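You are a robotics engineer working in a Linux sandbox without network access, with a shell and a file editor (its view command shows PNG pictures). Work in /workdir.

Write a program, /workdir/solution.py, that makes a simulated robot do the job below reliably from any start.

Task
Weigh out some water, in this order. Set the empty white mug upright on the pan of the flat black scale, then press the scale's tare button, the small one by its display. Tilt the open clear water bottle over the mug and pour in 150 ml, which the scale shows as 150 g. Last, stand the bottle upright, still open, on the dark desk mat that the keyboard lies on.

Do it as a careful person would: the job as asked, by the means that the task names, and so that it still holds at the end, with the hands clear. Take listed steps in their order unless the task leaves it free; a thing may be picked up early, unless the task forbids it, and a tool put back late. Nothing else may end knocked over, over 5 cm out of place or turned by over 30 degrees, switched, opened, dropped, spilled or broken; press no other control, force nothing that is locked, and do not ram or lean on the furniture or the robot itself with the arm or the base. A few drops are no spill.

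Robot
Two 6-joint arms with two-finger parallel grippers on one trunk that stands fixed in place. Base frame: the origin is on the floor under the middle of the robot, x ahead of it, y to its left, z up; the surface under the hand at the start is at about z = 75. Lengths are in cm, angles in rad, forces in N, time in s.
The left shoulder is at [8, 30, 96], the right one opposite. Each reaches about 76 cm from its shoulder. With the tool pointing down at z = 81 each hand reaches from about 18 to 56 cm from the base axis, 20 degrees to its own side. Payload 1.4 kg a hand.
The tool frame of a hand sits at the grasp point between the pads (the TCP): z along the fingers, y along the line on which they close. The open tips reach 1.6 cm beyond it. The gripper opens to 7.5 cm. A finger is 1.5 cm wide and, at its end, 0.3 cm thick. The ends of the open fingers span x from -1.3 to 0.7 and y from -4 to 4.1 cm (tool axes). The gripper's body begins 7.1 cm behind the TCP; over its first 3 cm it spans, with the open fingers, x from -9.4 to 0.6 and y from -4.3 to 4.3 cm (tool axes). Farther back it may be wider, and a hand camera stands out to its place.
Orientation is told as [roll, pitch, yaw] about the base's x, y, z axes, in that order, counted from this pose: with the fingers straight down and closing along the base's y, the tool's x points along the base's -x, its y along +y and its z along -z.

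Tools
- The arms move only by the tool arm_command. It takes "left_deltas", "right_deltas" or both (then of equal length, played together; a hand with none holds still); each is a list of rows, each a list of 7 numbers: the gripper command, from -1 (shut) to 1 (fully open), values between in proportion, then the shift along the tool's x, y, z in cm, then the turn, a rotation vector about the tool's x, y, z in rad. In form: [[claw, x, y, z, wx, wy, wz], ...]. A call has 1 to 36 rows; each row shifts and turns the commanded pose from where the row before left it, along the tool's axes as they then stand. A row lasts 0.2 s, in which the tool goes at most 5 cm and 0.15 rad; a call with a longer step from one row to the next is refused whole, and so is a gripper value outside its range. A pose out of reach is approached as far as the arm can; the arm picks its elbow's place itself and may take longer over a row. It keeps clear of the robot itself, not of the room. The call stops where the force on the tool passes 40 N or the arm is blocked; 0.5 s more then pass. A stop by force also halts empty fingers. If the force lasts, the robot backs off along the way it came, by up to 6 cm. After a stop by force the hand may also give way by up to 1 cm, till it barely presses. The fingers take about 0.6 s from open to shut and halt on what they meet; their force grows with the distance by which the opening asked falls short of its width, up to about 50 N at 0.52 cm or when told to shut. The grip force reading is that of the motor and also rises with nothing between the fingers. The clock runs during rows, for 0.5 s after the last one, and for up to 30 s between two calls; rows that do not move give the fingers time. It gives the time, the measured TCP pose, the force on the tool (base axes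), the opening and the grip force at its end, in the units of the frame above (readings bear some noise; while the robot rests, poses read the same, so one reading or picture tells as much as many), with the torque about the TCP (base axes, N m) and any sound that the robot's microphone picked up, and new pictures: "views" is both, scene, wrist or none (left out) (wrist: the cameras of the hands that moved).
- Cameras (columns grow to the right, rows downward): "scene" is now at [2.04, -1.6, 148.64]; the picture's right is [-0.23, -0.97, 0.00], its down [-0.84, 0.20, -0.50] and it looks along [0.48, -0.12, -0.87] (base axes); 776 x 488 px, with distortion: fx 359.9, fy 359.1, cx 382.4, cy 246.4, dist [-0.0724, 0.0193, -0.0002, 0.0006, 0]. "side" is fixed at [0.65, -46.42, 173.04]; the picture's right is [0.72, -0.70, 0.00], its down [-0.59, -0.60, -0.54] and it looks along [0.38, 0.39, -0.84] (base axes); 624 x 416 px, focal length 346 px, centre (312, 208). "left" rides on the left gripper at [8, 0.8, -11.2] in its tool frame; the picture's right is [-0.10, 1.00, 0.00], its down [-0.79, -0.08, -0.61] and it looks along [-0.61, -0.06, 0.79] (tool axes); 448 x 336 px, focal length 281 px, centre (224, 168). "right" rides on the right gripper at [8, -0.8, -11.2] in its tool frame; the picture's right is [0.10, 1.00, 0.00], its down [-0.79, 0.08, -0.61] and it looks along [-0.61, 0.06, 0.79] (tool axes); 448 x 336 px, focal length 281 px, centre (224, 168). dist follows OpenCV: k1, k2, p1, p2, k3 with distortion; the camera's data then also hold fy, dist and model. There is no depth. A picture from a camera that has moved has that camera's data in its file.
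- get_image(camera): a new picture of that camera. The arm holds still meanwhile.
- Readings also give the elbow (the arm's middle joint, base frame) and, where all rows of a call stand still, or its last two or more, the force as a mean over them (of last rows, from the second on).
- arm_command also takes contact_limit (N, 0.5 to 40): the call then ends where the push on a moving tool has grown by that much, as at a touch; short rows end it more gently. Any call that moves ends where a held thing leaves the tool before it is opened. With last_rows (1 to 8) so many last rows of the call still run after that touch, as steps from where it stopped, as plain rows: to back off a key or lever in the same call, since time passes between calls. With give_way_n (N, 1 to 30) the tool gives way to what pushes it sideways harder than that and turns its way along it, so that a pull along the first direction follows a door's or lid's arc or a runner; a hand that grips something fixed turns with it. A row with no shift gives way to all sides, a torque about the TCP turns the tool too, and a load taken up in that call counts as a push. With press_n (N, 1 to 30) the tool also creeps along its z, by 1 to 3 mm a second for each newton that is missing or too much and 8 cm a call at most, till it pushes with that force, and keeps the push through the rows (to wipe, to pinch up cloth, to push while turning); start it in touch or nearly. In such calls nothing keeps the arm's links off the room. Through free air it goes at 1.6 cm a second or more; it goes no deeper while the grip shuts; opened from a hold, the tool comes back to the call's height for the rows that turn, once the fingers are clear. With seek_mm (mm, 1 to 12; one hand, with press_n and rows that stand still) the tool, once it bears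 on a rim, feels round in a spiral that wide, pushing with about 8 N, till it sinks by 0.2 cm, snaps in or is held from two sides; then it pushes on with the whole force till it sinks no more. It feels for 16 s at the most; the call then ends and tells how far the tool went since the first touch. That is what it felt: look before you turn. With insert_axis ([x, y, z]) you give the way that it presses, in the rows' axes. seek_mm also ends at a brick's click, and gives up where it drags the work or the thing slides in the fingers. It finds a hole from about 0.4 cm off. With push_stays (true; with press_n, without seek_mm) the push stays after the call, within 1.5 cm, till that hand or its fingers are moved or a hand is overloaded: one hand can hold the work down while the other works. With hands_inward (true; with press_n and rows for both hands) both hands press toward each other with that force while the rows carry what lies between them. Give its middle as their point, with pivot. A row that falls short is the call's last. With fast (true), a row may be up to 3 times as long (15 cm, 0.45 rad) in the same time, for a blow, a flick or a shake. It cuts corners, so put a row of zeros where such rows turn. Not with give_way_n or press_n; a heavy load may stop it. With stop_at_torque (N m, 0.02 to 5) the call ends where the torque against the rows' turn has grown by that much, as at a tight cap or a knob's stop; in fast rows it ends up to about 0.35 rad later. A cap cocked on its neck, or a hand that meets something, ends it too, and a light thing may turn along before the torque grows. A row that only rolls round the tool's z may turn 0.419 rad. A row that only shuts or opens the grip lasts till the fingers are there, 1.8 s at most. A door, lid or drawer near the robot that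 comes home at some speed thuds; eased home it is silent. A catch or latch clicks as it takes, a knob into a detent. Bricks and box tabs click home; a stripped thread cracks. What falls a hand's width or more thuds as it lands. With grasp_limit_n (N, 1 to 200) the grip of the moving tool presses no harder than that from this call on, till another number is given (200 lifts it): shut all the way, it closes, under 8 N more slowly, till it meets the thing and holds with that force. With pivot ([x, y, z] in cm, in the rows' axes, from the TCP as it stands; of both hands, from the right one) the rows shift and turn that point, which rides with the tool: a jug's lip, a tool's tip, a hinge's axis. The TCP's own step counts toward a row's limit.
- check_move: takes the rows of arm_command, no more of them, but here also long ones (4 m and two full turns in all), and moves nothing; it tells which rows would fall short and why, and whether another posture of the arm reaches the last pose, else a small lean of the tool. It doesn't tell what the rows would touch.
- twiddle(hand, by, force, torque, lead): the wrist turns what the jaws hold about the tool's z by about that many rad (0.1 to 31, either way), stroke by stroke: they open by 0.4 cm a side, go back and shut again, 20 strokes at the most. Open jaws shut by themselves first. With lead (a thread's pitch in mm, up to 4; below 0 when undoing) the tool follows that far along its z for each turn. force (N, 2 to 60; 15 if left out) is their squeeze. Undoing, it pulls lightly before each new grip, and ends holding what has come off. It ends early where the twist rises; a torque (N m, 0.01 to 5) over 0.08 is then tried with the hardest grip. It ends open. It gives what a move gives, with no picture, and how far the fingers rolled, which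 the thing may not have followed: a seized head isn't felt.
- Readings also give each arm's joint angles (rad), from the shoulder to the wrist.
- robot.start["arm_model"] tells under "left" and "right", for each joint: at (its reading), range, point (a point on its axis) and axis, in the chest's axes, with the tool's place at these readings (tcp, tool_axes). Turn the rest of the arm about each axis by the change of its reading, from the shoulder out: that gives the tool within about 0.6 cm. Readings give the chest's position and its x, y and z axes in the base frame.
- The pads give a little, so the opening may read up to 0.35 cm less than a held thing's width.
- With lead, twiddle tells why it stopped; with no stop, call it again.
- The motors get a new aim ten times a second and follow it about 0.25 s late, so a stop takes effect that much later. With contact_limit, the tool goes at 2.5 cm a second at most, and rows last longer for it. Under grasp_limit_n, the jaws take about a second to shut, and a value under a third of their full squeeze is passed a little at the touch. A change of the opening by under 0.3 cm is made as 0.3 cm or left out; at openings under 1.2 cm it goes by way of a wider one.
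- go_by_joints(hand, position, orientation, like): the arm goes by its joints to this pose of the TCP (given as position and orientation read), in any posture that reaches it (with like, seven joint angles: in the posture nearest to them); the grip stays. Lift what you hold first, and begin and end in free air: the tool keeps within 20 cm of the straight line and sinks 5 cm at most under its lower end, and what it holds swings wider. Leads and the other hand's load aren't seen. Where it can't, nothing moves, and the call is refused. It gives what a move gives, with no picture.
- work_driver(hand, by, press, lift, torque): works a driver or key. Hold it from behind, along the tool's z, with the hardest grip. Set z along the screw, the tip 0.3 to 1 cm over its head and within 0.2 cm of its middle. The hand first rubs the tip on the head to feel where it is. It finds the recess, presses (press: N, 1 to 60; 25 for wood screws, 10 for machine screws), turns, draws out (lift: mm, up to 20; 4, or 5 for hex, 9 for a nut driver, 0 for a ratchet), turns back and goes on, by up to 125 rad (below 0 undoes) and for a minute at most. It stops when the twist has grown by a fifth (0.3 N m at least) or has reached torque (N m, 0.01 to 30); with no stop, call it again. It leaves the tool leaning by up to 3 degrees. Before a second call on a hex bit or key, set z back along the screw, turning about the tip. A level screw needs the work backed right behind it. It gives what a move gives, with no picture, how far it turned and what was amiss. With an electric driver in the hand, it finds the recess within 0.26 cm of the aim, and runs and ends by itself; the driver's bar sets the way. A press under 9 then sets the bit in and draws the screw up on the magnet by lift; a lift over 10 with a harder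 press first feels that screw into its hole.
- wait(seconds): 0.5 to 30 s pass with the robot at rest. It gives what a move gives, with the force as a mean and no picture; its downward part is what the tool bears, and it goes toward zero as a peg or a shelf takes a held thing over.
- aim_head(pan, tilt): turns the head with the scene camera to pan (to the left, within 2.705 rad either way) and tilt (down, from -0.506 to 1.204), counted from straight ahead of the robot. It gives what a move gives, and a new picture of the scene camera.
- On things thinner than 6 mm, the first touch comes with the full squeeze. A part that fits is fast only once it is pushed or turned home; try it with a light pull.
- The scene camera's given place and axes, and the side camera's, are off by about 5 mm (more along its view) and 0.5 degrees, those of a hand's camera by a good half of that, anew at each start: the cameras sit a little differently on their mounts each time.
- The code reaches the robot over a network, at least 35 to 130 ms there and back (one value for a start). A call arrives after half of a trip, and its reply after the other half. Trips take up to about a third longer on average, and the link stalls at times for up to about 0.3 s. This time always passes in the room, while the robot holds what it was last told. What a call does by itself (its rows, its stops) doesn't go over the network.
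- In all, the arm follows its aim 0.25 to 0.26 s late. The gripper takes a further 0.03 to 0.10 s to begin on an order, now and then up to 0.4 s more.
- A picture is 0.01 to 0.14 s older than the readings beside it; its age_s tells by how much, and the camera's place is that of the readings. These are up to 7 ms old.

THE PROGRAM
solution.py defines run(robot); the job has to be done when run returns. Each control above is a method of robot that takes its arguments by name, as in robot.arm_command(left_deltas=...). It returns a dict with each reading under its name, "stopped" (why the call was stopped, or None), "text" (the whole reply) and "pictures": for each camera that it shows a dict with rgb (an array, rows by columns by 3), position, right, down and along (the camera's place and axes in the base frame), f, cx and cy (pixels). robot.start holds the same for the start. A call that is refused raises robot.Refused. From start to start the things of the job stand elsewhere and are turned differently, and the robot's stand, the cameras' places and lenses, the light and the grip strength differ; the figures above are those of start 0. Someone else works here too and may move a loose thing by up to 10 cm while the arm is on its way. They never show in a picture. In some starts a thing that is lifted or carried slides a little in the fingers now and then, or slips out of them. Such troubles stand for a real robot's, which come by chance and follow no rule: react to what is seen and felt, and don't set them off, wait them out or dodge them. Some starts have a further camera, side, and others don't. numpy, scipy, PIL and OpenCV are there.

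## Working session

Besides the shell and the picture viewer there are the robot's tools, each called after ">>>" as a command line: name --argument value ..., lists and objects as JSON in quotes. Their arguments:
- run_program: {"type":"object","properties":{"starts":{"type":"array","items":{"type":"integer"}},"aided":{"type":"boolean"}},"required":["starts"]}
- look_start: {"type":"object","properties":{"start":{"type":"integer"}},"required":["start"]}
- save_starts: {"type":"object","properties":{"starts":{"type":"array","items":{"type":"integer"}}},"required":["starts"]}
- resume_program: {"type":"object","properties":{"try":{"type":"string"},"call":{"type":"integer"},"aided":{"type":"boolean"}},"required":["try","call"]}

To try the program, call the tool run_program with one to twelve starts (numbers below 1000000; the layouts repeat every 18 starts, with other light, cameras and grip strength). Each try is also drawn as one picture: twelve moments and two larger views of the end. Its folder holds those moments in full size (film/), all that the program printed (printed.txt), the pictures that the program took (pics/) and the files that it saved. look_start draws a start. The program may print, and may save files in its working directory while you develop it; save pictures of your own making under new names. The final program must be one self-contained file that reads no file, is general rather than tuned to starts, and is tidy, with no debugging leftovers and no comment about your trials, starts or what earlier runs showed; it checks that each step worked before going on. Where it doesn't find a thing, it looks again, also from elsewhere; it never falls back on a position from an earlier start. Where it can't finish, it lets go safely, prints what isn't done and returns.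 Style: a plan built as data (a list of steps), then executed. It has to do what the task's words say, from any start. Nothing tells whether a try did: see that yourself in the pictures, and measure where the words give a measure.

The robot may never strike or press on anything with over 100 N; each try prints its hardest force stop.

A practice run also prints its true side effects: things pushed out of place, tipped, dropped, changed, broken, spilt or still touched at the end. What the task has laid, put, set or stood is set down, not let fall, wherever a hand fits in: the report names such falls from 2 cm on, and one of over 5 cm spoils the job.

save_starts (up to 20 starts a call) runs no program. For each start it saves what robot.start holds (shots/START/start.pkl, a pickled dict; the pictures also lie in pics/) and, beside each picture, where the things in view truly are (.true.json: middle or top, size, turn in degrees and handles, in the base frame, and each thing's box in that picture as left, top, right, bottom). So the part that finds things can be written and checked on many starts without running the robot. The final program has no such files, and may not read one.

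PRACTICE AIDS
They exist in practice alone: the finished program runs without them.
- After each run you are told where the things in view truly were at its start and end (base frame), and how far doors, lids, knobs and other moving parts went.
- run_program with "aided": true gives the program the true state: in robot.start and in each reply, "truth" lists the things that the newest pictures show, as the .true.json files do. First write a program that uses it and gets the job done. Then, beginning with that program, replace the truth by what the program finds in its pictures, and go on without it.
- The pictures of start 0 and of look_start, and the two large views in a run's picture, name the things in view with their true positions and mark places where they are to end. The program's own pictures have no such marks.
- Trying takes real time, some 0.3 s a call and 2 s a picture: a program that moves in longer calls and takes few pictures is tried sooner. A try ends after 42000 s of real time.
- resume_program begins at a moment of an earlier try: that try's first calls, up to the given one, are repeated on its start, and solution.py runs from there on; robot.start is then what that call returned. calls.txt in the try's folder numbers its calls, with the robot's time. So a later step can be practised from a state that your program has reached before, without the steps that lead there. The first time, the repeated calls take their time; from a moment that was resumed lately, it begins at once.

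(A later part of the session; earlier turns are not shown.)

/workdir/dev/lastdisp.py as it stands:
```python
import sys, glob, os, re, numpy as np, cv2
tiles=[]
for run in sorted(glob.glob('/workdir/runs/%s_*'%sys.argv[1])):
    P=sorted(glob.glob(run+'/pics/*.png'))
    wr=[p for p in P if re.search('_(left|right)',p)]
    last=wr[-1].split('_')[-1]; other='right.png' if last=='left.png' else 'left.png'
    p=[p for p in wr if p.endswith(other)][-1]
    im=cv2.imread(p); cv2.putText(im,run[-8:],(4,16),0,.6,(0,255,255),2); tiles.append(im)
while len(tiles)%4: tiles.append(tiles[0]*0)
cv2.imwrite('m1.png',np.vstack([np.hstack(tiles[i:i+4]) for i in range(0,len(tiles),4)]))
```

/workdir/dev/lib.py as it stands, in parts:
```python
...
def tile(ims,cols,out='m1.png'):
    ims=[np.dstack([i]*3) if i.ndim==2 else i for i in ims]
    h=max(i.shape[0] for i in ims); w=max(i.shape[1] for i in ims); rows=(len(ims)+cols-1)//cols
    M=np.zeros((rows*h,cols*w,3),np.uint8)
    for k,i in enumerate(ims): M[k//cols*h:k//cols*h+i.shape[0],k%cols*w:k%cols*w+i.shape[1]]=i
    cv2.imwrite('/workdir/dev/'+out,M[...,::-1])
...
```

>>> run_program --starts '[248,249,250,251,252,253,254,255,256,257,258,262]'

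```text
start 248: the program ran to its end; ended at 235 s after 197 calls; force stops 0; side effects: none; picture: runs/029_start248/film.png
truly, at the start (base frame, cm): mug middle [48.1, -25.6, 79.7], turned 55.0 degrees; parts scale pan top [54.8, -1.0, 76.8], turned -90.0 degrees; parts scale tare button middle [44.4, -6.5, 76.9], slid to -0.0 (shut 0.0, open 0.2); water bottle middle [46.6, 23.0, 85.6], turned 67.0 degrees; desk mat middle [75.9, 36.5, 75.1], turned -93.0 degrees; lid middle [45.0, 35.0, 75.6], turned -90.0 degrees; parts scale middle [53.0, -1.0, 75.9], turned -90.0 degrees; nut middle [69.8, -59.8, 76.8], turned -90.0 degrees
truly, at the end (base frame, cm): mug middle [56.3, 0.0, 81.5], turned 26.0 degrees; parts scale pan top [54.8, -1.0, 76.8], turned -90.0 degrees; parts scale tare button middle [44.4, -6.5, 76.9], slid to -0.0 (shut 0.0, open 0.2); water bottle middle [70.1, 25.6, 85.9], turned 72.0 degrees; desk mat middle [75.9, 36.6, 75.1], turned -93.0 degrees
truly, parts that move: parts scale tare button slides from 0 (shut) to 2 (open) mm: -0 at the start, -0 to 1.6 on the way, -0 at the end; FN key slides from 0 (shut) to 2 (open) mm: -0 at the start, -0 to -0 on the way, -0 at the end; left Ctrl key slides from 0 (shut) to 2 (open) mm: -0 at the start, -0 to -0 on the way, -0 at the end; Menu key slides from 0 (shut) to 2 (open) mm: -0 at the start, -0 to -0 on the way, -0 at the end; Alt key slides from 0 (shut) to 2 (open) mm: -0 at the start, -0 to -0 on the way, -0 at the end; space bar slides from 0 (shut) to 2 (open) mm: -0 at the start, -0 to -0 on the way, -0 at the end; Alt Gr key slides from 0 (shut) to 2 (open) mm: -0 at the start, -0 to -0 on the way, -0 at the end; right Ctrl key slides from 0 (shut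) to 2 (open) mm: -0 at the start, -0 to -0 on the way, -0 at the end
Could not pick up the mug: the right hand was stopped: stopped in row 4 (right hand): the held thing left the tool; the commanded pose is now the measured one.
Done; the scale shows 150 g.

start 249: the program ran to its end; ended at 240 s after 210 calls; force stops 0; side effects: none; picture: runs/029_start249/film.png
truly, at the start (base frame, cm): mug middle [47.7, -37.2, 79.7], turned 58.0 degrees; parts scale pan top [54.8, -11.0, 76.8], turned -90.0 degrees; parts scale tare button middle [44.4, -16.5, 76.9], slid to -0.0 (shut 0.0, open 0.2); water bottle middle [42.9, 13.7, 85.6], turned 7.0 degrees; desk mat middle [75.9, 26.5, 75.1], turned -93.0 degrees; lid middle [45.0, 25.0, 75.6], turned -90.0 degrees; left Ctrl key middle [66.3, 45.6, 76.1], slid to -0.0 (shut 0.0, open 0.2); FN key middle [67.4, 43.8, 76.1], slid to -0.0 (shut 0.0, open 0.2); Menu key middle [68.4, 42.2, 76.1], slid to -0.0 (shut 0.0, open 0.2); Alt key middle [69.4, 40.6, 76.2], slid to -0.0 (shut 0.0, open 0.2); left Shift key middle [68.3, 45.7, 76.3], slid to -0.0 (shut 0.0, open 0.2); Z key middle [69.9, 43.1, 76.4], slid to -0.0 (shut 0.0, open 0.2); X key middle [70.9, 41.5, 76.4], slid to -0.0 (shut 0.0, open 0.2); space bar middle [72.4, 35.8, 76.2], slid to -0.0 (shut 0.0, open 0.2); C key middle [71.9, 39.9, 76.4], slid to -0.0 (shut 0.0, open 0.2); V key middle [72.9, 38.3, 76.4], slid to -0.0 (shut 0.0, open 0.2)
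truly, at the end (base frame, cm): mug middle [55.9, -9.6, 81.5], turned 25.0 degrees; parts scale pan top [54.8, -11.0, 76.8], turned -90.0 degrees; parts scale tare button middle [44.4, -16.5, 76.9], slid to -0.0 (shut 0.0, open 0.2); water bottle middle [70.7, 15.6, 85.9], turned 23.0 degrees; desk mat middle [75.9, 26.5, 75.1], turned -93.0 degrees
truly, parts that move: parts scale tare button slides from 0 (shut) to 2 (open) mm: -0 at the start, -0 to 2 on the way, -0 at the end; left Ctrl key slides from 0 (shut) to 2 (open) mm: -0 at the start, -0 to -0 on the way, -0 at the end; FN key slides from 0 (shut) to 2 (open) mm: -0 at the start, -0 to -0 on the way, -0 at the end; Menu key slides from 0 (shut) to 2 (open) mm: -0 at the start, -0 to -0 on the way, -0 at the end; Alt key slides from 0 (shut) to 2 (open) mm: -0 at the start, -0 to -0 on the way, -0 at the end; left Shift key slides from 0 (shut) to 2 (open) mm: -0 at the start, -0 to -0 on the way, -0 at the end; Z key slides from 0 (shut) to 2 (open) mm: -0 at the start, -0 to -0 on the way, -0 at the end; X key slides from 0 (shut) to 2 (open) mm: -0 at the start, -0 to -0 on the way, -0 at the end
Could not set the mug on the scale's pan: the right hand was stopped: stopped in row 10 (right hand): the held thing left the tool; the commanded pose is now the measured one.
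Done; the scale shows 147 g.

start 250: the program ran to its end; ended at 200 s after 185 calls; force stops 0; side effects: none; picture: runs/029_start250/film.png
truly, at the start (base frame, cm): mug middle [50.6, -32.8, 79.7], turned -166.0 degrees; parts scale pan top [54.8, -1.0, 76.8], turned -90.0 degrees; parts scale tare button middle [44.4, -6.5, 76.9], slid to -0.0 (shut 0.0, open 0.2); water bottle middle [44.9, 21.1, 85.6], turned 82.0 degrees; desk mat middle [75.9, 36.5, 75.1], turned -93.0 degrees; lid middle [45.0, 35.0, 75.6], turned -90.0 degrees; parts scale middle [53.0, -1.0, 75.9], turned -90.0 degrees; Alt key middle [69.4, 50.6, 76.2], slid to -0.0 (shut 0.0, open 0.2); space bar middle [72.4, 45.8, 76.2], slid to -0.0 (shut 0.0, open 0.2); Menu key middle [68.4, 52.2, 76.1], slid to -0.0 (shut 0.0, open 0.2); FN key middle [67.4, 53.8, 76.1], slid to -0.0 (shut 0.0, open 0.2); left Ctrl key middle [66.3, 55.6, 76.1], slid to -0.0 (shut 0.0, open 0.2); Alt Gr key middle [75.5, 40.8, 76.2], slid to -0.0 (shut 0.0, open 0.2); nut middle [69.8, -59.8, 76.8], turned -90.0 degrees; C key middle [71.9, 49.9, 76.4], slid to -0.0 (shut 0.0, open 0.2); V key middle [72.9, 48.3, 76.4], slid to -0.0 (shut 0.0, open 0.2)
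truly, at the end (base frame, cm): mug middle [55.0, -3.7, 81.5], turned -81.0 degrees; parts scale pan top [54.8, -1.0, 76.8], turned -90.0 degrees; parts scale tare button middle [44.4, -6.5, 76.9], slid to -0.0 (shut 0.0, open 0.2); water bottle middle [70.0, 25.3, 85.9], turned 90.0 degrees; desk mat middle [75.9, 36.5, 75.1], turned -93.0 degrees
truly, parts that move: parts scale tare button slides from 0 (shut) to 2 (open) mm: -0 at the start, -0 to 2 on the way, -0 at the end; Alt key slides from 0 (shut) to 2 (open) mm: -0 at the start, -0 to -0 on the way, -0 at the end; space bar slides from 0 (shut) to 2 (open) mm: -0 at the start, -0 to -0 on the way, -0 at the end; Menu key slides from 0 (shut) to 2 (open) mm: -0 at the start, -0 to -0 on the way, -0 at the end; FN key slides from 0 (shut) to 2 (open) mm: -0 at the start, -0 to -0 on the way, -0 at the end; left Ctrl key slides from 0 (shut) to 2 (open) mm: -0 at the start, -0 to -0 on the way, -0 at the end; Alt Gr key slides from 0 (shut) to 2 (open) mm: -0 at the start, -0 to -0 on the way, -0 at the end; C key slides from 0 (shut) to 2 (open) mm: -0 at the start, -0 to -0 on the way, -0 at the end
Done; the scale shows 150 g.

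start 251: the program ran to its end; ended at 200 s after 181 calls; force stops 0; side effects: none; picture: runs/029_start251/film.png
truly, at the start (base frame, cm): mug middle [48.4, -35.9, 79.7], turned 17.0 degrees; parts scale pan top [49.8, -6.0, 76.8], turned -90.0 degrees; parts scale tare button middle [39.4, -11.5, 76.9], slid to -0.0 (shut 0.0, open 0.2); water bottle middle [48.4, 7.1, 85.6], turned 87.0 degrees; desk mat middle [70.9, 31.5, 75.1], turned -93.0 degrees; lid middle [40.0, 30.0, 75.6], turned -90.0 degrees; Alt key middle [64.4, 45.6, 76.2], slid to -0.0 (shut 0.0, open 0.2); Menu key middle [63.4, 47.2, 76.1], slid to -0.0 (shut 0.0, open 0.2); FN key middle [62.4, 48.8, 76.1], slid to -0.0 (shut 0.0, open 0.2); left Ctrl key middle [61.3, 50.6, 76.1], slid to -0.0 (shut 0.0, open 0.2); space bar middle [67.4, 40.8, 76.2], slid to -0.0 (shut 0.0, open 0.2); X key middle [65.9, 46.5, 76.4], slid to -0.0 (shut 0.0, open 0.2); Z key middle [64.9, 48.1, 76.4], slid to -0.0 (shut 0.0, open 0.2); C key middle [66.9, 44.9, 76.4], slid to -0.0 (shut 0.0, open 0.2); V key middle [67.9, 43.3, 76.4], slid to -0.0 (shut 0.0, open 0.2); left Shift key middle [63.3, 50.7, 76.3], slid to -0.0 (shut 0.0, open 0.2)
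truly, at the end (base frame, cm): mug middle [51.1, -6.4, 81.5], turned 11.0 degrees; parts scale pan top [49.8, -6.0, 76.8], turned -90.0 degrees; parts scale tare button middle [39.4, -11.5, 76.9], slid to -0.0 (shut 0.0, open 0.2); water bottle middle [62.7, 21.3, 85.9], turned 82.0 degrees; desk mat middle [70.9, 31.6, 75.1], turned -93.0 degrees
truly, parts that move: parts scale tare button slides from 0 (shut) to 2 (open) mm: -0 at the start, -0 to 2 on the way, -0 at the end; Alt key slides from 0 (shut) to 2 (open) mm: -0 at the start, -0 to -0 on the way, -0 at the end; Menu key slides from 0 (shut) to 2 (open) mm: -0 at the start, -0 to -0 on the way, -0 at the end; FN key slides from 0 (shut) to 2 (open) mm: -0 at the start, -0 to -0 on the way, -0 at the end; left Ctrl key slides from 0 (shut) to 2 (open) mm: -0 at the start, -0 to -0 on the way, -0 at the end; space bar slides from 0 (shut) to 2 (open) mm: -0 at the start, -0 to -0 on the way, -0 at the end; X key slides from 0 (shut) to 2 (open) mm: -0 at the start, -0 to -0 on the way, -0 at the end; Z key slides from 0 (shut) to 2 (open) mm: -0 at the start, -0 to -0 on the way, -0 at the end
Done; the scale shows 149 g.

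start 252: the program ran to its end; ended at 195 s after 179 calls; force stops 0; side effects: none; picture: runs/029_start252/film.png
truly, at the start (base frame, cm): mug middle [49.5, -43.3, 79.7], turned -69.0 degrees; parts scale pan top [49.8, -11.0, 76.8], turned -90.0 degrees; parts scale tare button middle [39.4, -16.5, 76.9], slid to -0.0 (shut 0.0, open 0.2); water bottle middle [34.9, 13.0, 85.6], turned -118.0 degrees; desk mat middle [70.9, 26.5, 75.1], turned -93.0 degrees; lid middle [40.0, 25.0, 75.6], turned -90.0 degrees; FN key middle [62.4, 43.8, 76.1], slid to -0.0 (shut 0.0, open 0.2); left Ctrl key middle [61.3, 45.6, 76.1], slid to -0.0 (shut 0.0, open 0.2); Menu key middle [63.4, 42.2, 76.1], slid to -0.0 (shut 0.0, open 0.2); Alt key middle [64.4, 40.6, 76.2], slid to -0.0 (shut 0.0, open 0.2); left Shift key middle [63.3, 45.7, 76.3], slid to -0.0 (shut 0.0, open 0.2); space bar middle [67.4, 35.8, 76.2], slid to -0.0 (shut 0.0, open 0.2); Z key middle [64.9, 43.1, 76.4], slid to -0.0 (shut 0.0, open 0.2); X key middle [65.9, 41.5, 76.4], slid to -0.0 (shut 0.0, open 0.2); C key middle [66.9, 39.9, 76.4], slid to -0.0 (shut 0.0, open 0.2); V key middle [67.9, 38.3, 76.4], slid to -0.0 (shut 0.0, open 0.2)
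truly, at the end (base frame, cm): mug middle [49.7, -13.7, 81.5], turned -79.0 degrees; parts scale tare button middle [39.4, -16.5, 76.9], slid to -0.0 (shut 0.0, open 0.2); water bottle middle [63.1, 16.6, 85.9], turned -84.0 degrees; desk mat middle [70.9, 26.5, 75.1], turned -93.0 degrees
truly, parts that move: parts scale tare button slides from 0 (shut) to 2 (open) mm: -0 at the start, -0 to 2 on the way, -0 at the end; FN key slides from 0 (shut) to 2 (open) mm: -0 at the start, -0 to -0 on the way, -0 at the end; left Ctrl key slides from 0 (shut) to 2 (open) mm: -0 at the start, -0 to -0 on the way, -0 at the end; Menu key slides from 0 (shut) to 2 (open) mm: -0 at the start, -0 to -0 on the way, -0 at the end; Alt key slides from 0 (shut) to 2 (open) mm: -0 at the start, -0 to -0 on the way, -0 at the end; left Shift key slides from 0 (shut) to 2 (open) mm: -0 at the start, -0 to -0 on the way, -0 at the end; space bar slides from 0 (shut) to 2 (open) mm: -0 at the start, -0 to -0 on the way, -0 at the end; Z key slides from 0 (shut) to 2 (open) mm: -0 at the start, -0 to -0 on the way, -0 at the end
Done; the scale shows 147 g.

start 253: the program ran to its end; ended at 199 s after 193 calls; force stops 0; side effects: none; picture: runs/029_start253/film.png
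truly, at the start (base frame, cm): mug middle [47.3, -23.6, 79.7], turned -47.0 degrees; parts scale pan top [44.8, -1.0, 76.8], turned -90.0 degrees; parts scale tare button middle [34.4, -6.5, 76.9], slid to -0.0 (shut 0.0, open 0.2); water bottle middle [42.4, 16.8, 85.6], turned -88.0 degrees; desk mat middle [65.9, 36.5, 75.1], turned -93.0 degrees; lid middle [35.0, 35.0, 75.6], turned -90.0 degrees; space bar middle [62.4, 45.8, 76.2], slid to -0.0 (shut 0.0, open 0.2); Alt Gr key middle [65.5, 40.8, 76.2], slid to -0.0 (shut 0.0, open 0.2); right Ctrl key middle [66.7, 39.0, 76.2], slid to -0.0 (shut 0.0, open 0.2); left arrow key middle [67.3, 37.2, 76.2], slid to -0.0 (shut 0.0, open 0.2); Alt key middle [59.4, 50.6, 76.2], slid to -0.0 (shut 0.0, open 0.2); Menu key middle [58.4, 52.2, 76.1], slid to -0.0 (shut 0.0, open 0.2); down arrow key middle [68.2, 35.6, 76.2], slid to -0.0 (shut 0.0, open 0.2); N key middle [64.9, 45.2, 76.4], slid to -0.0 (shut 0.0, open 0.2); B key middle [63.9, 46.7, 76.4], slid to -0.0 (shut 0.0, open 0.2); M key middle [65.9, 43.6, 76.4], slid to -0.0 (shut 0.0, open 0.2)
truly, at the end (base frame, cm): mug middle [46.0, -2.7, 81.5], turned -27.0 degrees; parts scale tare button middle [34.4, -6.5, 76.9], slid to -0.0 (shut 0.0, open 0.2); water bottle middle [60.8, 26.2, 85.9], turned -84.0 degrees; desk mat middle [65.9, 36.5, 75.1], turned -93.0 degrees
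truly, parts that move: parts scale tare button slides from 0 (shut) to 2 (open) mm: -0 at the start, -0 to 2 on the way, -0 at the end; space bar slides from 0 (shut) to 2 (open) mm: -0 at the start, -0 to -0 on the way, -0 at the end; Alt Gr key slides from 0 (shut) to 2 (open) mm: -0 at the start, -0 to -0 on the way, -0 at the end; right Ctrl key slides from 0 (shut) to 2 (open) mm: -0 at the start, -0 to -0 on the way, -0 at the end; left arrow key slides from 0 (shut) to 2 (open) mm: -0 at the start, -0 to -0 on the way, -0 at the end; Alt key slides from 0 (shut) to 2 (open) mm: -0 at the start, -0 to -0 on the way, -0 at the end; Menu key slides from 0 (shut) to 2 (open) mm: -0 at the start, -0 to -0 on the way, -0 at the end; down arrow key slides from 0 (shut) to 2 (open) mm: -0 at the start, -0 to -0 on the way, -0 at the end
Done; the scale shows 149 g.

start 254: the program ran to its end; ended at 203 s after 176 calls; force stops 0; side effects: none; picture: runs/029_start254/film.png
truly, at the start (base frame, cm): mug middle [36.2, -27.8, 79.7], turned -82.0 degrees; parts scale pan top [44.8, -1.0, 76.8], turned -90.0 degrees; parts scale tare button middle [34.4, -6.5, 76.9], slid to -0.0 (shut 0.0, open 0.2); water bottle middle [34.7, 13.6, 85.6], turned 134.0 degrees; desk mat middle [65.9, 36.5, 75.1], turned -93.0 degrees; lid middle [35.0, 35.0, 75.6], turned -90.0 degrees; space bar middle [62.4, 45.8, 76.2], slid to -0.0 (shut 0.0, open 0.2); Alt Gr key middle [65.5, 40.8, 76.2], slid to -0.0 (shut 0.0, open 0.2); Alt key middle [59.4, 50.6, 76.2], slid to -0.0 (shut 0.0, open 0.2); right Ctrl key middle [66.7, 39.0, 76.2], slid to -0.0 (shut 0.0, open 0.2); left arrow key middle [67.3, 37.2, 76.2], slid to -0.0 (shut 0.0, open 0.2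); Menu key middle [58.4, 52.2, 76.1], slid to -0.0 (shut 0.0, open 0.2); down arrow key middle [68.2, 35.6, 76.2], slid to -0.0 (shut 0.0, open 0.2); parts scale middle [43.0, -1.0, 75.9], turned -90.0 degrees; N key middle [64.9, 45.2, 76.4], slid to -0.0 (shut 0.0, open 0.2); B key middle [63.9, 46.7, 76.4], slid to -0.0 (shut 0.0, open 0.2)
truly, at the end (base frame, cm): mug middle [46.3, -3.9, 81.5], turned -54.0 degrees; parts scale pan top [44.8, -1.0, 76.8], turned -90.0 degrees; parts scale tare button middle [34.4, -6.5, 76.9], slid to -0.0 (shut 0.0, open 0.2); water bottle middle [59.8, 25.3, 85.9], turned 149.0 degrees; desk mat middle [65.9, 36.6, 75.1], turned -93.0 degrees
truly, parts that move: parts scale tare button slides from 0 (shut) to 2 (open) mm: -0 at the start, -0 to 1 on the way, -0 at the end; space bar slides from 0 (shut) to 2 (open) mm: -0 at the start, -0 to -0 on the way, -0 at the end; Alt Gr key slides from 0 (shut) to 2 (open) mm: -0 at the start, -0 to -0 on the way, -0 at the end; Alt key slides from 0 (shut) to 2 (open) mm: -0 at the start, -0 to -0 on the way, -0 at the end; right Ctrl key slides from 0 (shut) to 2 (open) mm: -0 at the start, -0 to -0 on the way, -0 at the end; left arrow key slides from 0 (shut) to 2 (open) mm: -0 at the start, -0 to -0 on the way, -0 at the end; Menu key slides from 0 (shut) to 2 (open) mm: -0 at the start, -0 to -0 on the way, -0 at the end; down arrow key slides from 0 (shut) to 2 (open) mm: -0 at the start, -0 to -0 on the way, -0 at the end
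Done; the scale shows 150 g.

start 255: the program ran to its end; ended at 204 s after 173 calls; force stops 0; side effects: none; picture: runs/029_start255/film.png
truly, at the start (base frame, cm): mug middle [46.4, -31.2, 79.7], turned -120.0 degrees; parts scale pan top [54.8, -1.0, 76.8], turned -90.0 degrees; parts scale tare button middle [44.4, -6.5, 76.9], slid to -0.0 (shut 0.0, open 0.2); water bottle middle [38.9, 27.2, 85.6], turned 48.0 degrees; desk mat middle [75.9, 36.5, 75.1], turned -93.0 degrees; lid middle [45.0, 35.0, 75.6], turned -90.0 degrees; space bar middle [72.4, 45.8, 76.2], slid to -0.0 (shut 0.0, open 0.2); Alt Gr key middle [75.5, 40.8, 76.2], slid to -0.0 (shut 0.0, open 0.2); right Ctrl key middle [76.7, 39.0, 76.2], slid to -0.0 (shut 0.0, open 0.2); left arrow key middle [77.3, 37.2, 76.2], slid to -0.0 (shut 0.0, open 0.2); Alt key middle [69.4, 50.6, 76.2], slid to -0.0 (shut 0.0, open 0.2); down arrow key middle [78.2, 35.6, 76.2], slid to -0.0 (shut 0.0, open 0.2); Menu key middle [68.4, 52.2, 76.1], slid to -0.0 (shut 0.0, open 0.2); N key middle [74.9, 45.2, 76.4], slid to -0.0 (shut 0.0, open 0.2); B key middle [73.9, 46.7, 76.4], slid to -0.0 (shut 0.0, open 0.2); M key middle [75.9, 43.6, 76.4], slid to -0.0 (shut 0.0, open 0.2)
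truly, at the end (base frame, cm): mug middle [55.1, -2.8, 81.5], turned -109.0 degrees; parts scale pan top [54.8, -1.0, 76.8], turned -90.0 degrees; parts scale tare button middle [44.4, -6.5, 76.9], slid to -0.0 (shut 0.0, open 0.2); water bottle middle [69.9, 25.9, 85.9], turned 50.0 degrees; desk mat middle [75.9, 36.6, 75.1], turned -93.0 degrees
truly, parts that move: parts scale tare button slides from 0 (shut) to 2 (open) mm: -0 at the start, -0 to 2 on the way, -0 at the end; space bar slides from 0 (shut) to 2 (open) mm: -0 at the start, -0 to -0 on the way, -0 at the end; Alt Gr key slides from 0 (shut) to 2 (open) mm: -0 at the start, -0 to -0 on the way, -0 at the end; right Ctrl key slides from 0 (shut) to 2 (open) mm: -0 at the start, -0 to -0 on the way, -0 at the end; left arrow key slides from 0 (shut) to 2 (open) mm: -0 at the start, -0 to -0 on the way, -0 at the end; Alt key slides from 0 (shut) to 2 (open) mm: -0 at the start, -0 to -0 on the way, -0 at the end; down arrow key slides from 0 (shut) to 2 (open) mm: -0 at the start, -0 to -0 on the way, -0 at the end; Menu key slides from 0 (shut) to 2 (open) mm: -0 at the start, -0 to -0 on the way, -0 at the end
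Done; the scale shows 150 g.

start 256: the program ran to its end; ended at 201 s after 191 calls; force stops 0; side effects: none; picture: runs/029_start256/film.png
truly, at the start (base frame, cm): mug middle [42.8, -24.7, 79.7], turned 158.0 degrees; parts scale pan top [49.8, -6.0, 76.8], turned -90.0 degrees; parts scale tare button middle [39.4, -11.5, 76.9], slid to -0.0 (shut 0.0, open 0.2); water bottle middle [49.4, 15.1, 85.6], turned -69.0 degrees; desk mat middle [70.9, 31.5, 75.1], turned -93.0 degrees; lid middle [40.0, 30.0, 75.6], turned -90.0 degrees; parts scale middle [48.0, -6.0, 75.9], turned -90.0 degrees; Alt key middle [64.4, 45.6, 76.2], slid to -0.0 (shut 0.0, open 0.2); Menu key middle [63.4, 47.2, 76.1], slid to -0.0 (shut 0.0, open 0.2); FN key middle [62.4, 48.8, 76.1], slid to -0.0 (shut 0.0, open 0.2); space bar middle [67.4, 40.8, 76.2], slid to -0.0 (shut 0.0, open 0.2); left Ctrl key middle [61.3, 50.6, 76.1], slid to -0.0 (shut 0.0, open 0.2); X key middle [65.9, 46.5, 76.4], slid to -0.0 (shut 0.0, open 0.2); C key middle [66.9, 44.9, 76.4], slid to -0.0 (shut 0.0, open 0.2); Z key middle [64.9, 48.1, 76.4], slid to -0.0 (shut 0.0, open 0.2); V key middle [67.9, 43.3, 76.4], slid to -0.0 (shut 0.0, open 0.2)
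truly, at the end (base frame, cm): mug middle [50.8, -8.4, 81.5], turned -92.0 degrees; parts scale pan top [49.8, -6.0, 76.8], turned -90.0 degrees; parts scale tare button middle [39.4, -11.5, 76.9], slid to -0.0 (shut 0.0, open 0.2); water bottle middle [69.5, 18.0, 85.9], turned -73.0 degrees; desk mat middle [70.9, 31.5, 75.1], turned -93.0 degrees
truly, parts that move: parts scale tare button slides from 0 (shut) to 2 (open) mm: -0 at the start, -0 to 2 on the way, -0 at the end; Alt key slides from 0 (shut) to 2 (open) mm: -0 at the start, -0 to -0 on the way, -0 at the end; Menu key slides from 0 (shut) to 2 (open) mm: -0 at the start, -0 to -0 on the way, -0 at the end; FN key slides from 0 (shut) to 2 (open) mm: -0 at the start, -0 to -0 on the way, -0 at the end; space bar slides from 0 (shut) to 2 (open) mm: -0 at the start, -0 to -0 on the way, -0 at the end; left Ctrl key slides from 0 (shut) to 2 (open) mm: -0 at the start, -0 to -0 on the way, -0 at the end; X key slides from 0 (shut) to 2 (open) mm: -0 at the start, -0 to -0 on the way, -0 at the end; C key slides from 0 (shut) to 2 (open) mm: -0 at the start, -0 to -0 on the way, -0 at the end
Done; the scale shows 150 g.

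start 257: the program ran to its end; ended at 208 s after 186 calls; force stops 0; side effects: none; picture: runs/029_start257/film.png
truly, at the start (base frame, cm): mug middle [53.1, -20.6, 79.7], turned 57.0 degrees; parts scale pan top [49.8, -1.0, 76.8], turned -90.0 degrees; parts scale tare button middle [39.4, -6.5, 76.9], slid to -0.0 (shut 0.0, open 0.2); water bottle middle [45.5, 21.2, 85.6], turned 2.0 degrees; desk mat middle [70.9, 36.5, 75.1], turned -93.0 degrees; lid middle [40.0, 35.0, 75.6], turned -90.0 degrees; parts scale middle [48.0, -1.0, 75.9], turned -90.0 degrees; space bar middle [67.4, 45.8, 76.2], slid to -0.0 (shut 0.0, open 0.2); Alt key middle [64.4, 50.6, 76.2], slid to -0.0 (shut 0.0, open 0.2); Menu key middle [63.4, 52.2, 76.1], slid to -0.0 (shut 0.0, open 0.2); Alt Gr key middle [70.5, 40.8, 76.2], slid to -0.0 (shut 0.0, open 0.2); FN key middle [62.4, 53.8, 76.1], slid to -0.0 (shut 0.0, open 0.2); right Ctrl key middle [71.7, 39.0, 76.2], slid to -0.0 (shut 0.0, open 0.2); left Ctrl key middle [61.3, 55.6, 76.1], slid to -0.0 (shut 0.0, open 0.2); V key middle [67.9, 48.3, 76.4], slid to -0.0 (shut 0.0, open 0.2); B key middle [68.9, 46.7, 76.4], slid to -0.0 (shut 0.0, open 0.2)
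truly, at the end (base frame, cm): mug middle [52.3, 0.2, 81.5], turned 15.0 degrees; parts scale pan top [49.8, -1.0, 76.8], turned -90.0 degrees; parts scale tare button middle [39.4, -6.5, 76.9], slid to -0.0 (shut 0.0, open 0.2); water bottle middle [65.1, 25.9, 85.9], turned 2.0 degrees; desk mat middle [70.9, 36.6, 75.1], turned -93.0 degrees
truly, parts that move: parts scale tare button slides from 0 (shut) to 2 (open) mm: -0 at the start, -0 to 2 on the way, -0 at the end; space bar slides from 0 (shut) to 2 (open) mm: -0 at the start, -0 to -0 on the way, -0 at the end; Alt key slides from 0 (shut) to 2 (open) mm: -0 at the start, -0 to -0 on the way, -0 at the end; Menu key slides from 0 (shut) to 2 (open) mm: -0 at the start, -0 to -0 on the way, -0 at the end; Alt Gr key slides from 0 (shut) to 2 (open) mm: -0 at the start, -0 to -0 on the way, -0 at the end; FN key slides from 0 (shut) to 2 (open) mm: -0 at the start, -0 to -0 on the way, -0 at the end; right Ctrl key slides from 0 (shut) to 2 (open) mm: -0 at the start, -0 to -0 on the way, -0 at the end; left Ctrl key slides from 0 (shut) to 2 (open) mm: -0 at the start, -0 to -0 on the way, -0 at the end
Done; the scale shows 149 g.

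start 258: the program ran to its end; ended at 242 s after 198 calls; force stops 0; side effects: none; picture: runs/029_start258/film.png
truly, at the start (base frame, cm): mug middle [59.1, -30.7, 79.7], turned -4.0 degrees; parts scale pan top [54.8, -11.0, 76.8], turned -90.0 degrees; parts scale tare button middle [44.4, -16.5, 76.9], slid to -0.0 (shut 0.0, open 0.2); water bottle middle [40.4, 11.4, 85.6], turned -86.0 degrees; desk mat middle [75.9, 26.5, 75.1], turned -93.0 degrees; lid middle [45.0, 25.0, 75.6], turned -90.0 degrees; parts scale middle [53.0, -11.0, 75.9], turned -90.0 degrees; left Ctrl key middle [66.3, 45.6, 76.1], slid to -0.0 (shut 0.0, open 0.2); FN key middle [67.4, 43.8, 76.1], slid to -0.0 (shut 0.0, open 0.2); Menu key middle [68.4, 42.2, 76.1], slid to -0.0 (shut 0.0, open 0.2); Alt key middle [69.4, 40.6, 76.2], slid to -0.0 (shut 0.0, open 0.2); left Shift key middle [68.3, 45.7, 76.3], slid to -0.0 (shut 0.0, open 0.2); Z key middle [69.9, 43.1, 76.4], slid to -0.0 (shut 0.0, open 0.2); X key middle [70.9, 41.5, 76.4], slid to -0.0 (shut 0.0, open 0.2); space bar middle [72.4, 35.8, 76.2], slid to -0.0 (shut 0.0, open 0.2); C key middle [71.9, 39.9, 76.4], slid to -0.0 (shut 0.0, open 0.2)
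truly, at the end (base frame, cm): mug middle [56.8, -11.7, 81.5], turned -22.0 degrees; parts scale pan top [54.8, -11.0, 76.8], turned -90.0 degrees; parts scale tare button middle [44.4, -16.5, 76.9], slid to -0.0 (shut 0.0, open 0.2); water bottle middle [69.7, 14.1, 85.9], turned -46.0 degrees; desk mat middle [75.9, 26.6, 75.1], turned -93.0 degrees
truly, parts that move: parts scale tare button slides from 0 (shut) to 2 (open) mm: -0 at the start, -0 to 2 on the way, -0 at the end; left Ctrl key slides from 0 (shut) to 2 (open) mm: -0 at the start, -0 to -0 on the way, -0 at the end; FN key slides from 0 (shut) to 2 (open) mm: -0 at the start, -0 to -0 on the way, -0 at the end; Menu key slides from 0 (shut) to 2 (open) mm: -0 at the start, -0 to -0 on the way, -0 at the end; Alt key slides from 0 (shut) to 2 (open) mm: -0 at the start, -0 to -0 on the way, -0 at the end; left Shift key slides from 0 (shut) to 2 (open) mm: -0 at the start, -0 to -0 on the way, -0 at the end; Z key slides from 0 (shut) to 2 (open) mm: -0 at the start, -0 to -0 on the way, -0 at the end; X key slides from 0 (shut) to 2 (open) mm: -0 at the start, -0 to -0 on the way, -0 at the end
Could not pick up the mug: the hand's camera does not see the mug where it should be.
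Done; the scale shows 148 g.

start 262: the program ran to its end; ended at 224 s after 176 calls; force stops 0; side effects: none; picture: runs/029_start262/film.png
truly, at the start (base frame, cm): mug middle [52.9, 8.7, 79.7], turned 123.0 degrees; parts scale pan top [39.5, 31.0, 76.8], turned -45.0 degrees; parts scale tare button middle [36.0, 19.7, 76.9], slid to -0.0 (shut 0.0, open 0.2); water bottle middle [17.0, 51.0, 85.6], turned 156.0 degrees; desk mat middle [27.8, 72.4, 75.1], turned -48.0 degrees; parts scale middle [38.2, 29.7, 75.9], turned -45.0 degrees; memory card middle [44.5, 51.3, 75.1], turned -5.0 degrees; memory card middle [47.7, 55.3, 75.1], turned -63.0 degrees; blue backup stick middle [55.7, 53.9, 75.4], turned 65.0 degrees; spare drive middle [52.2, 59.3, 75.1], turned -21.0 degrees; orange rescue stick middle [59.7, 56.5, 75.4], turned 30.0 degrees; lid middle [7.1, 49.5, 75.6], turned -45.0 degrees
truly, at the end (base frame, cm): mug middle [41.7, 32.7, 81.5], turned 66.0 degrees; parts scale pan top [39.5, 31.0, 76.8], turned -45.0 degrees; parts scale tare button middle [36.0, 19.7, 76.9], slid to -0.0 (shut 0.0, open 0.2); water bottle middle [36.0, 61.0, 85.9], turned 159.0 degrees; desk mat middle [27.8, 72.4, 75.1], turned -48.0 degrees; lid middle [7.1, 49.5, 75.6], turned -45.0 degrees
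truly, parts that move: parts scale tare button slides from 0 (shut) to 2 (open) mm: -0 at the start, -0 to 2 on the way, -0 at the end; top pedestal drawer slides from 0 (shut) to 455 (open) mm: 0 at the start, 0 to 0 on the way, 0 at the end; space bar slides from 0 (shut) to 2 (open) mm: -0 at the start, -0 to -0 on the way, -0 at the end; Alt key slides from 0 (shut) to 2 (open) mm: -0 at the start, -0 to -0 on the way, -0 at the end; Menu key slides from 0 (shut) to 2 (open) mm: -0 at the start, -0 to -0 on the way, -0 at the end; FN key slides from 0 (shut) to 2 (open) mm: -0 at the start, -0 to -0 on the way, -0 at the end; left Ctrl key slides from 0 (shut) to 2 (open) mm: -0 at the start, -0 to -0 on the way, -0 at the end; V key slides from 0 (shut) to 2 (open) mm: -0 at the start, -0 to -0 on the way, -0 at the end
Done; the scale shows 151 g.
```

```bash
cd /workdir/dev; md5sum ../solution.py sol_v6.py; python3 lastdisp.py 029; for s in 248 249; do echo == $s; head -n 45 ../runs/029_start$s/calls.txt | cut -c1-170 | sed -n 12,45p; done; grep -h -E "squeeze|MUG = Kind" src_v4/*.py src/*.py
```

```text
76009b9be231a2430132f8cf6a749b58  ../solution.py
76009b9be231a2430132f8cf6a749b58  sol_v6.py
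== 248
12 24.8 s get_image
13 26.4 s arm_command
14 27.2 s arm_command
15 27.2 s get_image
16 29.0 s arm_command
17 30.2 s arm_command
18 30.3 s get_image
19 32.4 s arm_command
20 33.6 s arm_command
21 34.8 s arm_command
22 37.2 s arm_command
23 38.6 s arm_command
24 39.4 s arm_command
25 43.6 s arm_command
26 43.6 s get_image
27 43.8 s get_image
28 54.8 s arm_command
29 54.8 s get_image
30 55.8 s arm_command
31 56.5 s arm_command
32 57.3 s arm_command
33 58.3 s arm_command
34 58.4 s get_image
35 60.1 s arm_command
36 61.2 s arm_command
37 61.3 s get_image
38 63.1 s arm_command
39 63.9 s arm_command
40 65.2 s arm_command
41 65.3 s get_image
42 67.4 s arm_command
43 68.8 s arm_command
44 68.9 s get_image
45 70.0 s arm_command
== 249
12 24.7 s arm_command
13 24.7 s get_image
14 26.4 s arm_command
15 27.4 s arm_command
16 27.5 s get_image
17 29.4 s arm_command
18 30.2 s arm_command
19 31.6 s arm_command
20 31.7 s get_image
21 33.8 s arm_command
22 35.1 s arm_command
23 35.2 s get_image
24 38.5 s arm_command
25 39.9 s arm_command
26 42.2 s arm_command
27 43.8 s arm_command
28 44.8 s arm_command
29 45.6 s arm_command
30 49.4 s arm_command
31 49.5 s get_image
32 49.5 s get_image
33 59.6 s arm_command
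34 59.7 s get_image
35 60.8 s arm_command
36 61.6 s arm_command
37 61.7 s get_image
38 63.4 s arm_command
39 64.2 s arm_command
40 64.2 s get_image
41 66.2 s arm_command
42 67.0 s arm_command
43 67.8 s arm_command
44 68.5 s arm_command
45 69.9 s arm_command
    squeeze: float              # N
MUG = Kind("mug", mug_outline, 0.4, 200, (0.2, 1.3), PINCH_OPENING, SCALE_H + 2.5)
        hand.grip(0, grasp_limit_n=hold.kind.squeeze)
    squeeze = 200               # N
    def squeeze(self):
MUG = Kind("mug", mug_outline, 0.4, (0.2, 1.3), PINCH_OPENING, SCALE_H + 2.5)
        hand.grip(0, grasp_limit_n=self.grip.squeeze)
```

View /workdir/runs/029_start249/film.png

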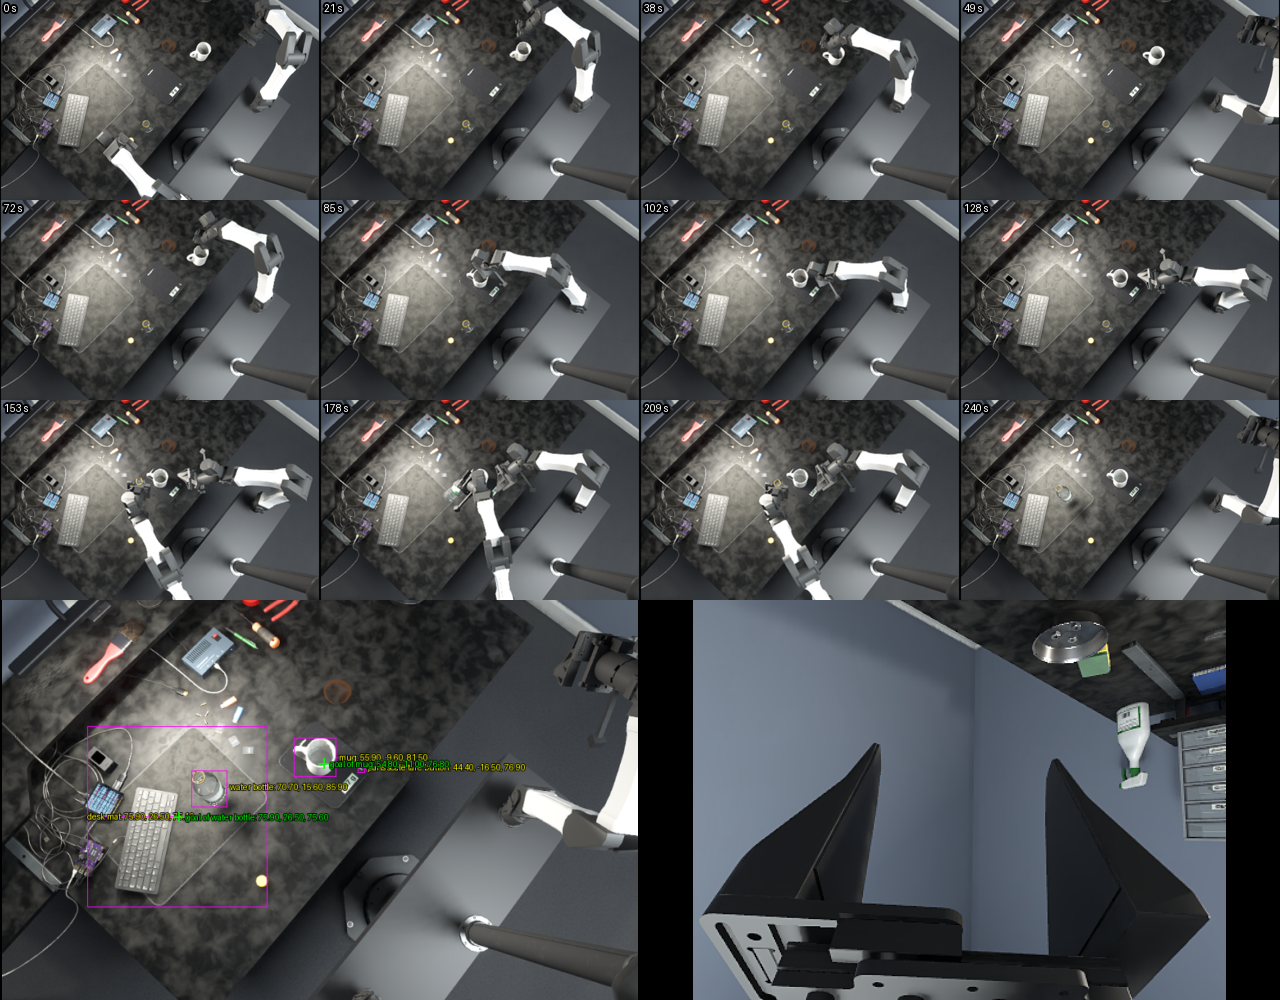

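View /workdir/dev/m1.png

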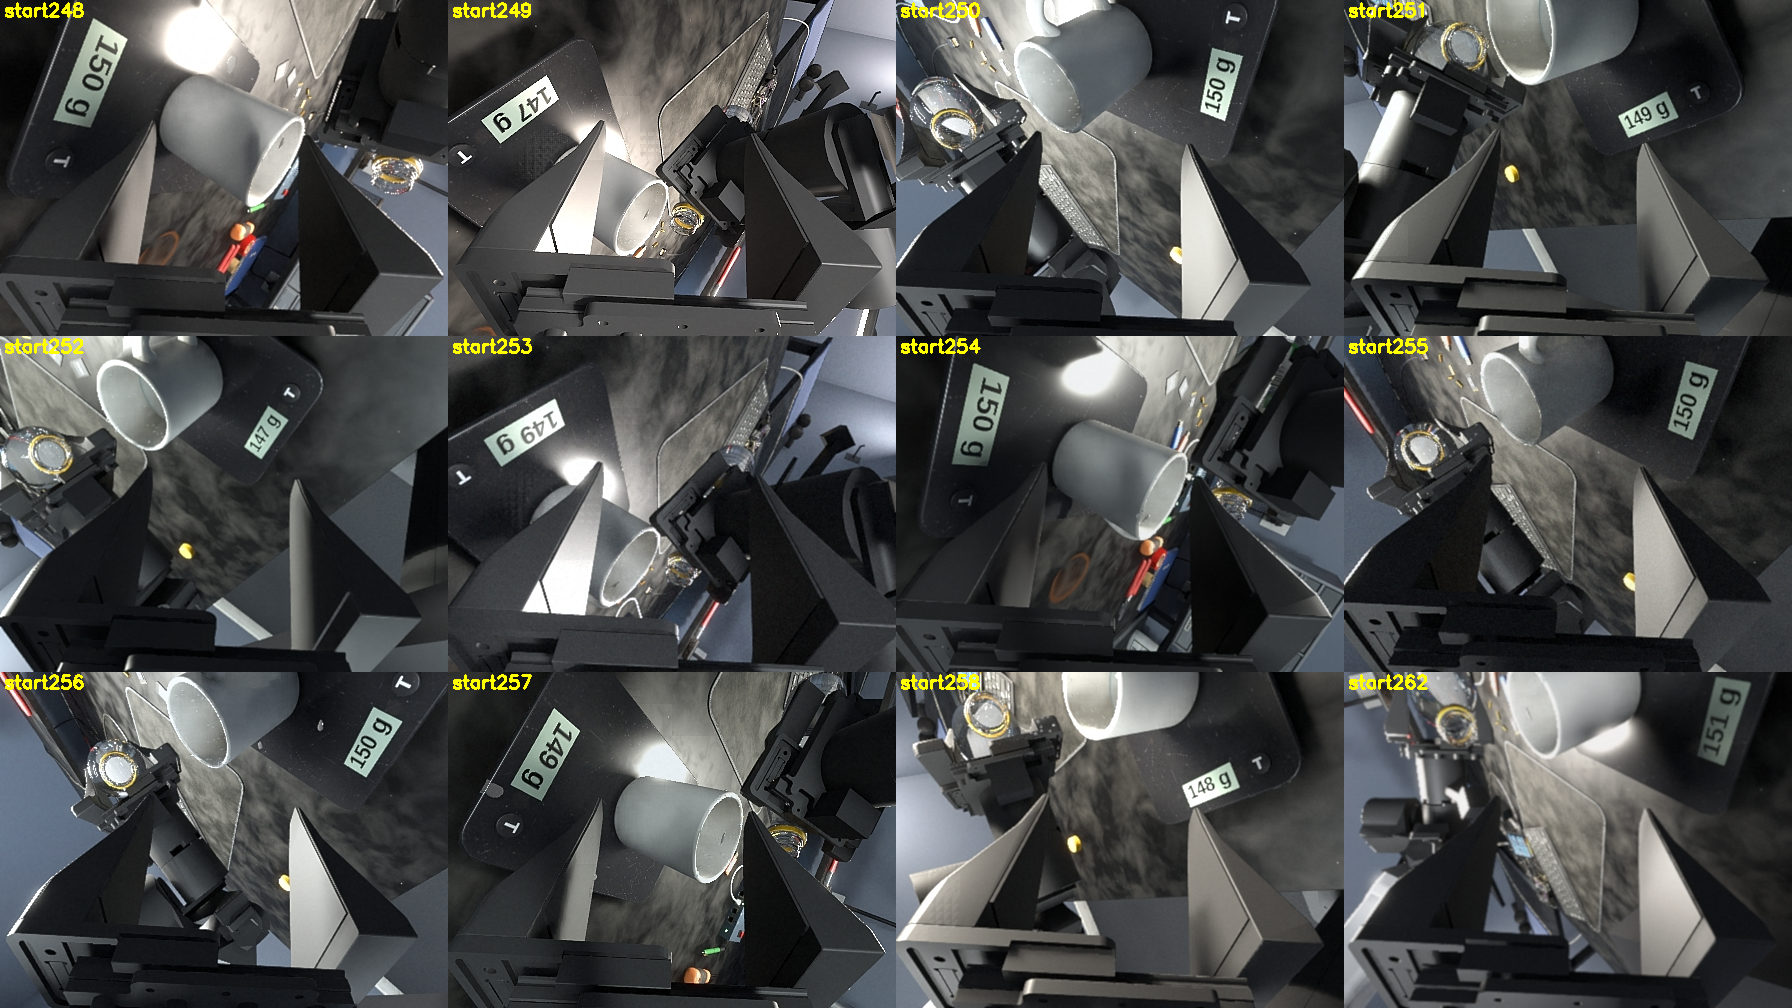

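```bash
cd /workdir/runs; grep -l "left the tool" */printed.txt */log.txt 2>/dev/null; ls 029_start248 029_start248/film | head -30; ls 029_start248/pics | head -24
```

```text
014_start13/printed.txt
017_start1000/printed.txt
029_start248/printed.txt
029_start249/printed.txt
012_start8/log.txt
014_start13/log.txt
017_start1000/log.txt
026_start244/log.txt
028_start370/log.txt
029_start248:
calls.txt
film
film.png
pics
printed.txt
solution.py

029_start248/film:
00_0s.png
01_22s.png
02_32s.png
03_55s.png
04_76s.png
05_90s.png
06_101s.png
07_130s.png
08_155s.png
09_182s.png
10_207s.png
11_235s.png
000_left.json
000_left.png
000_right.json
000_right.png
000_scene.json
000_scene.png
000_side.json
000_side.png
006_scene.json
006_scene.png
007_side.json
007_side.png
011_right.json
011_right.png
014_right.json
014_right.png
018_right.json
018_right.png
021_right.json
021_right.png
031_scene.json
031_scene.png
032_side.json
032_side.png
```

```bash
cd /workdir/dev; ls ../runs/029_start248/pics | grep png | sed -n 7,22p | tr '\n' ' '; echo; ls ../runs/029_start249/pics | grep png | sed -n 7,22p | tr '\n' ' '; python3 - <<'EOF'
from lib import *
T=[]
for s in (248,249):
    fs=sorted(glob.glob(f'/workdir/runs/029_start{s}/pics/*_right.png'))[1:]
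    for f in fs[2:10]:
        im=cv2.imread(f)[...,::-1].copy(); cv2.putText(im,f"{s} {os.path.basename(f)[:3]}",(4,16),0,.6,(255,255,0),2); T.append(im)
tile(T,4)
EOF
```

```text
011_right.png 014_right.png 018_right.png 021_right.png 031_scene.png 032_side.png 035_right.png 040_right.png 044_right.png 049_right.png 052_right.png 058_right.png 059_scene.png 060_side.png 067_right.png 071_right.png 
011_right.png 015_right.png 019_right.png 024_right.png 027_right.png 038_scene.png 039_side.png 042_right.png 045_right.png 048_right.png 055_right.png 059_right.png 063_right.png 064_scene.png 065_side.png 072_right.png 
```

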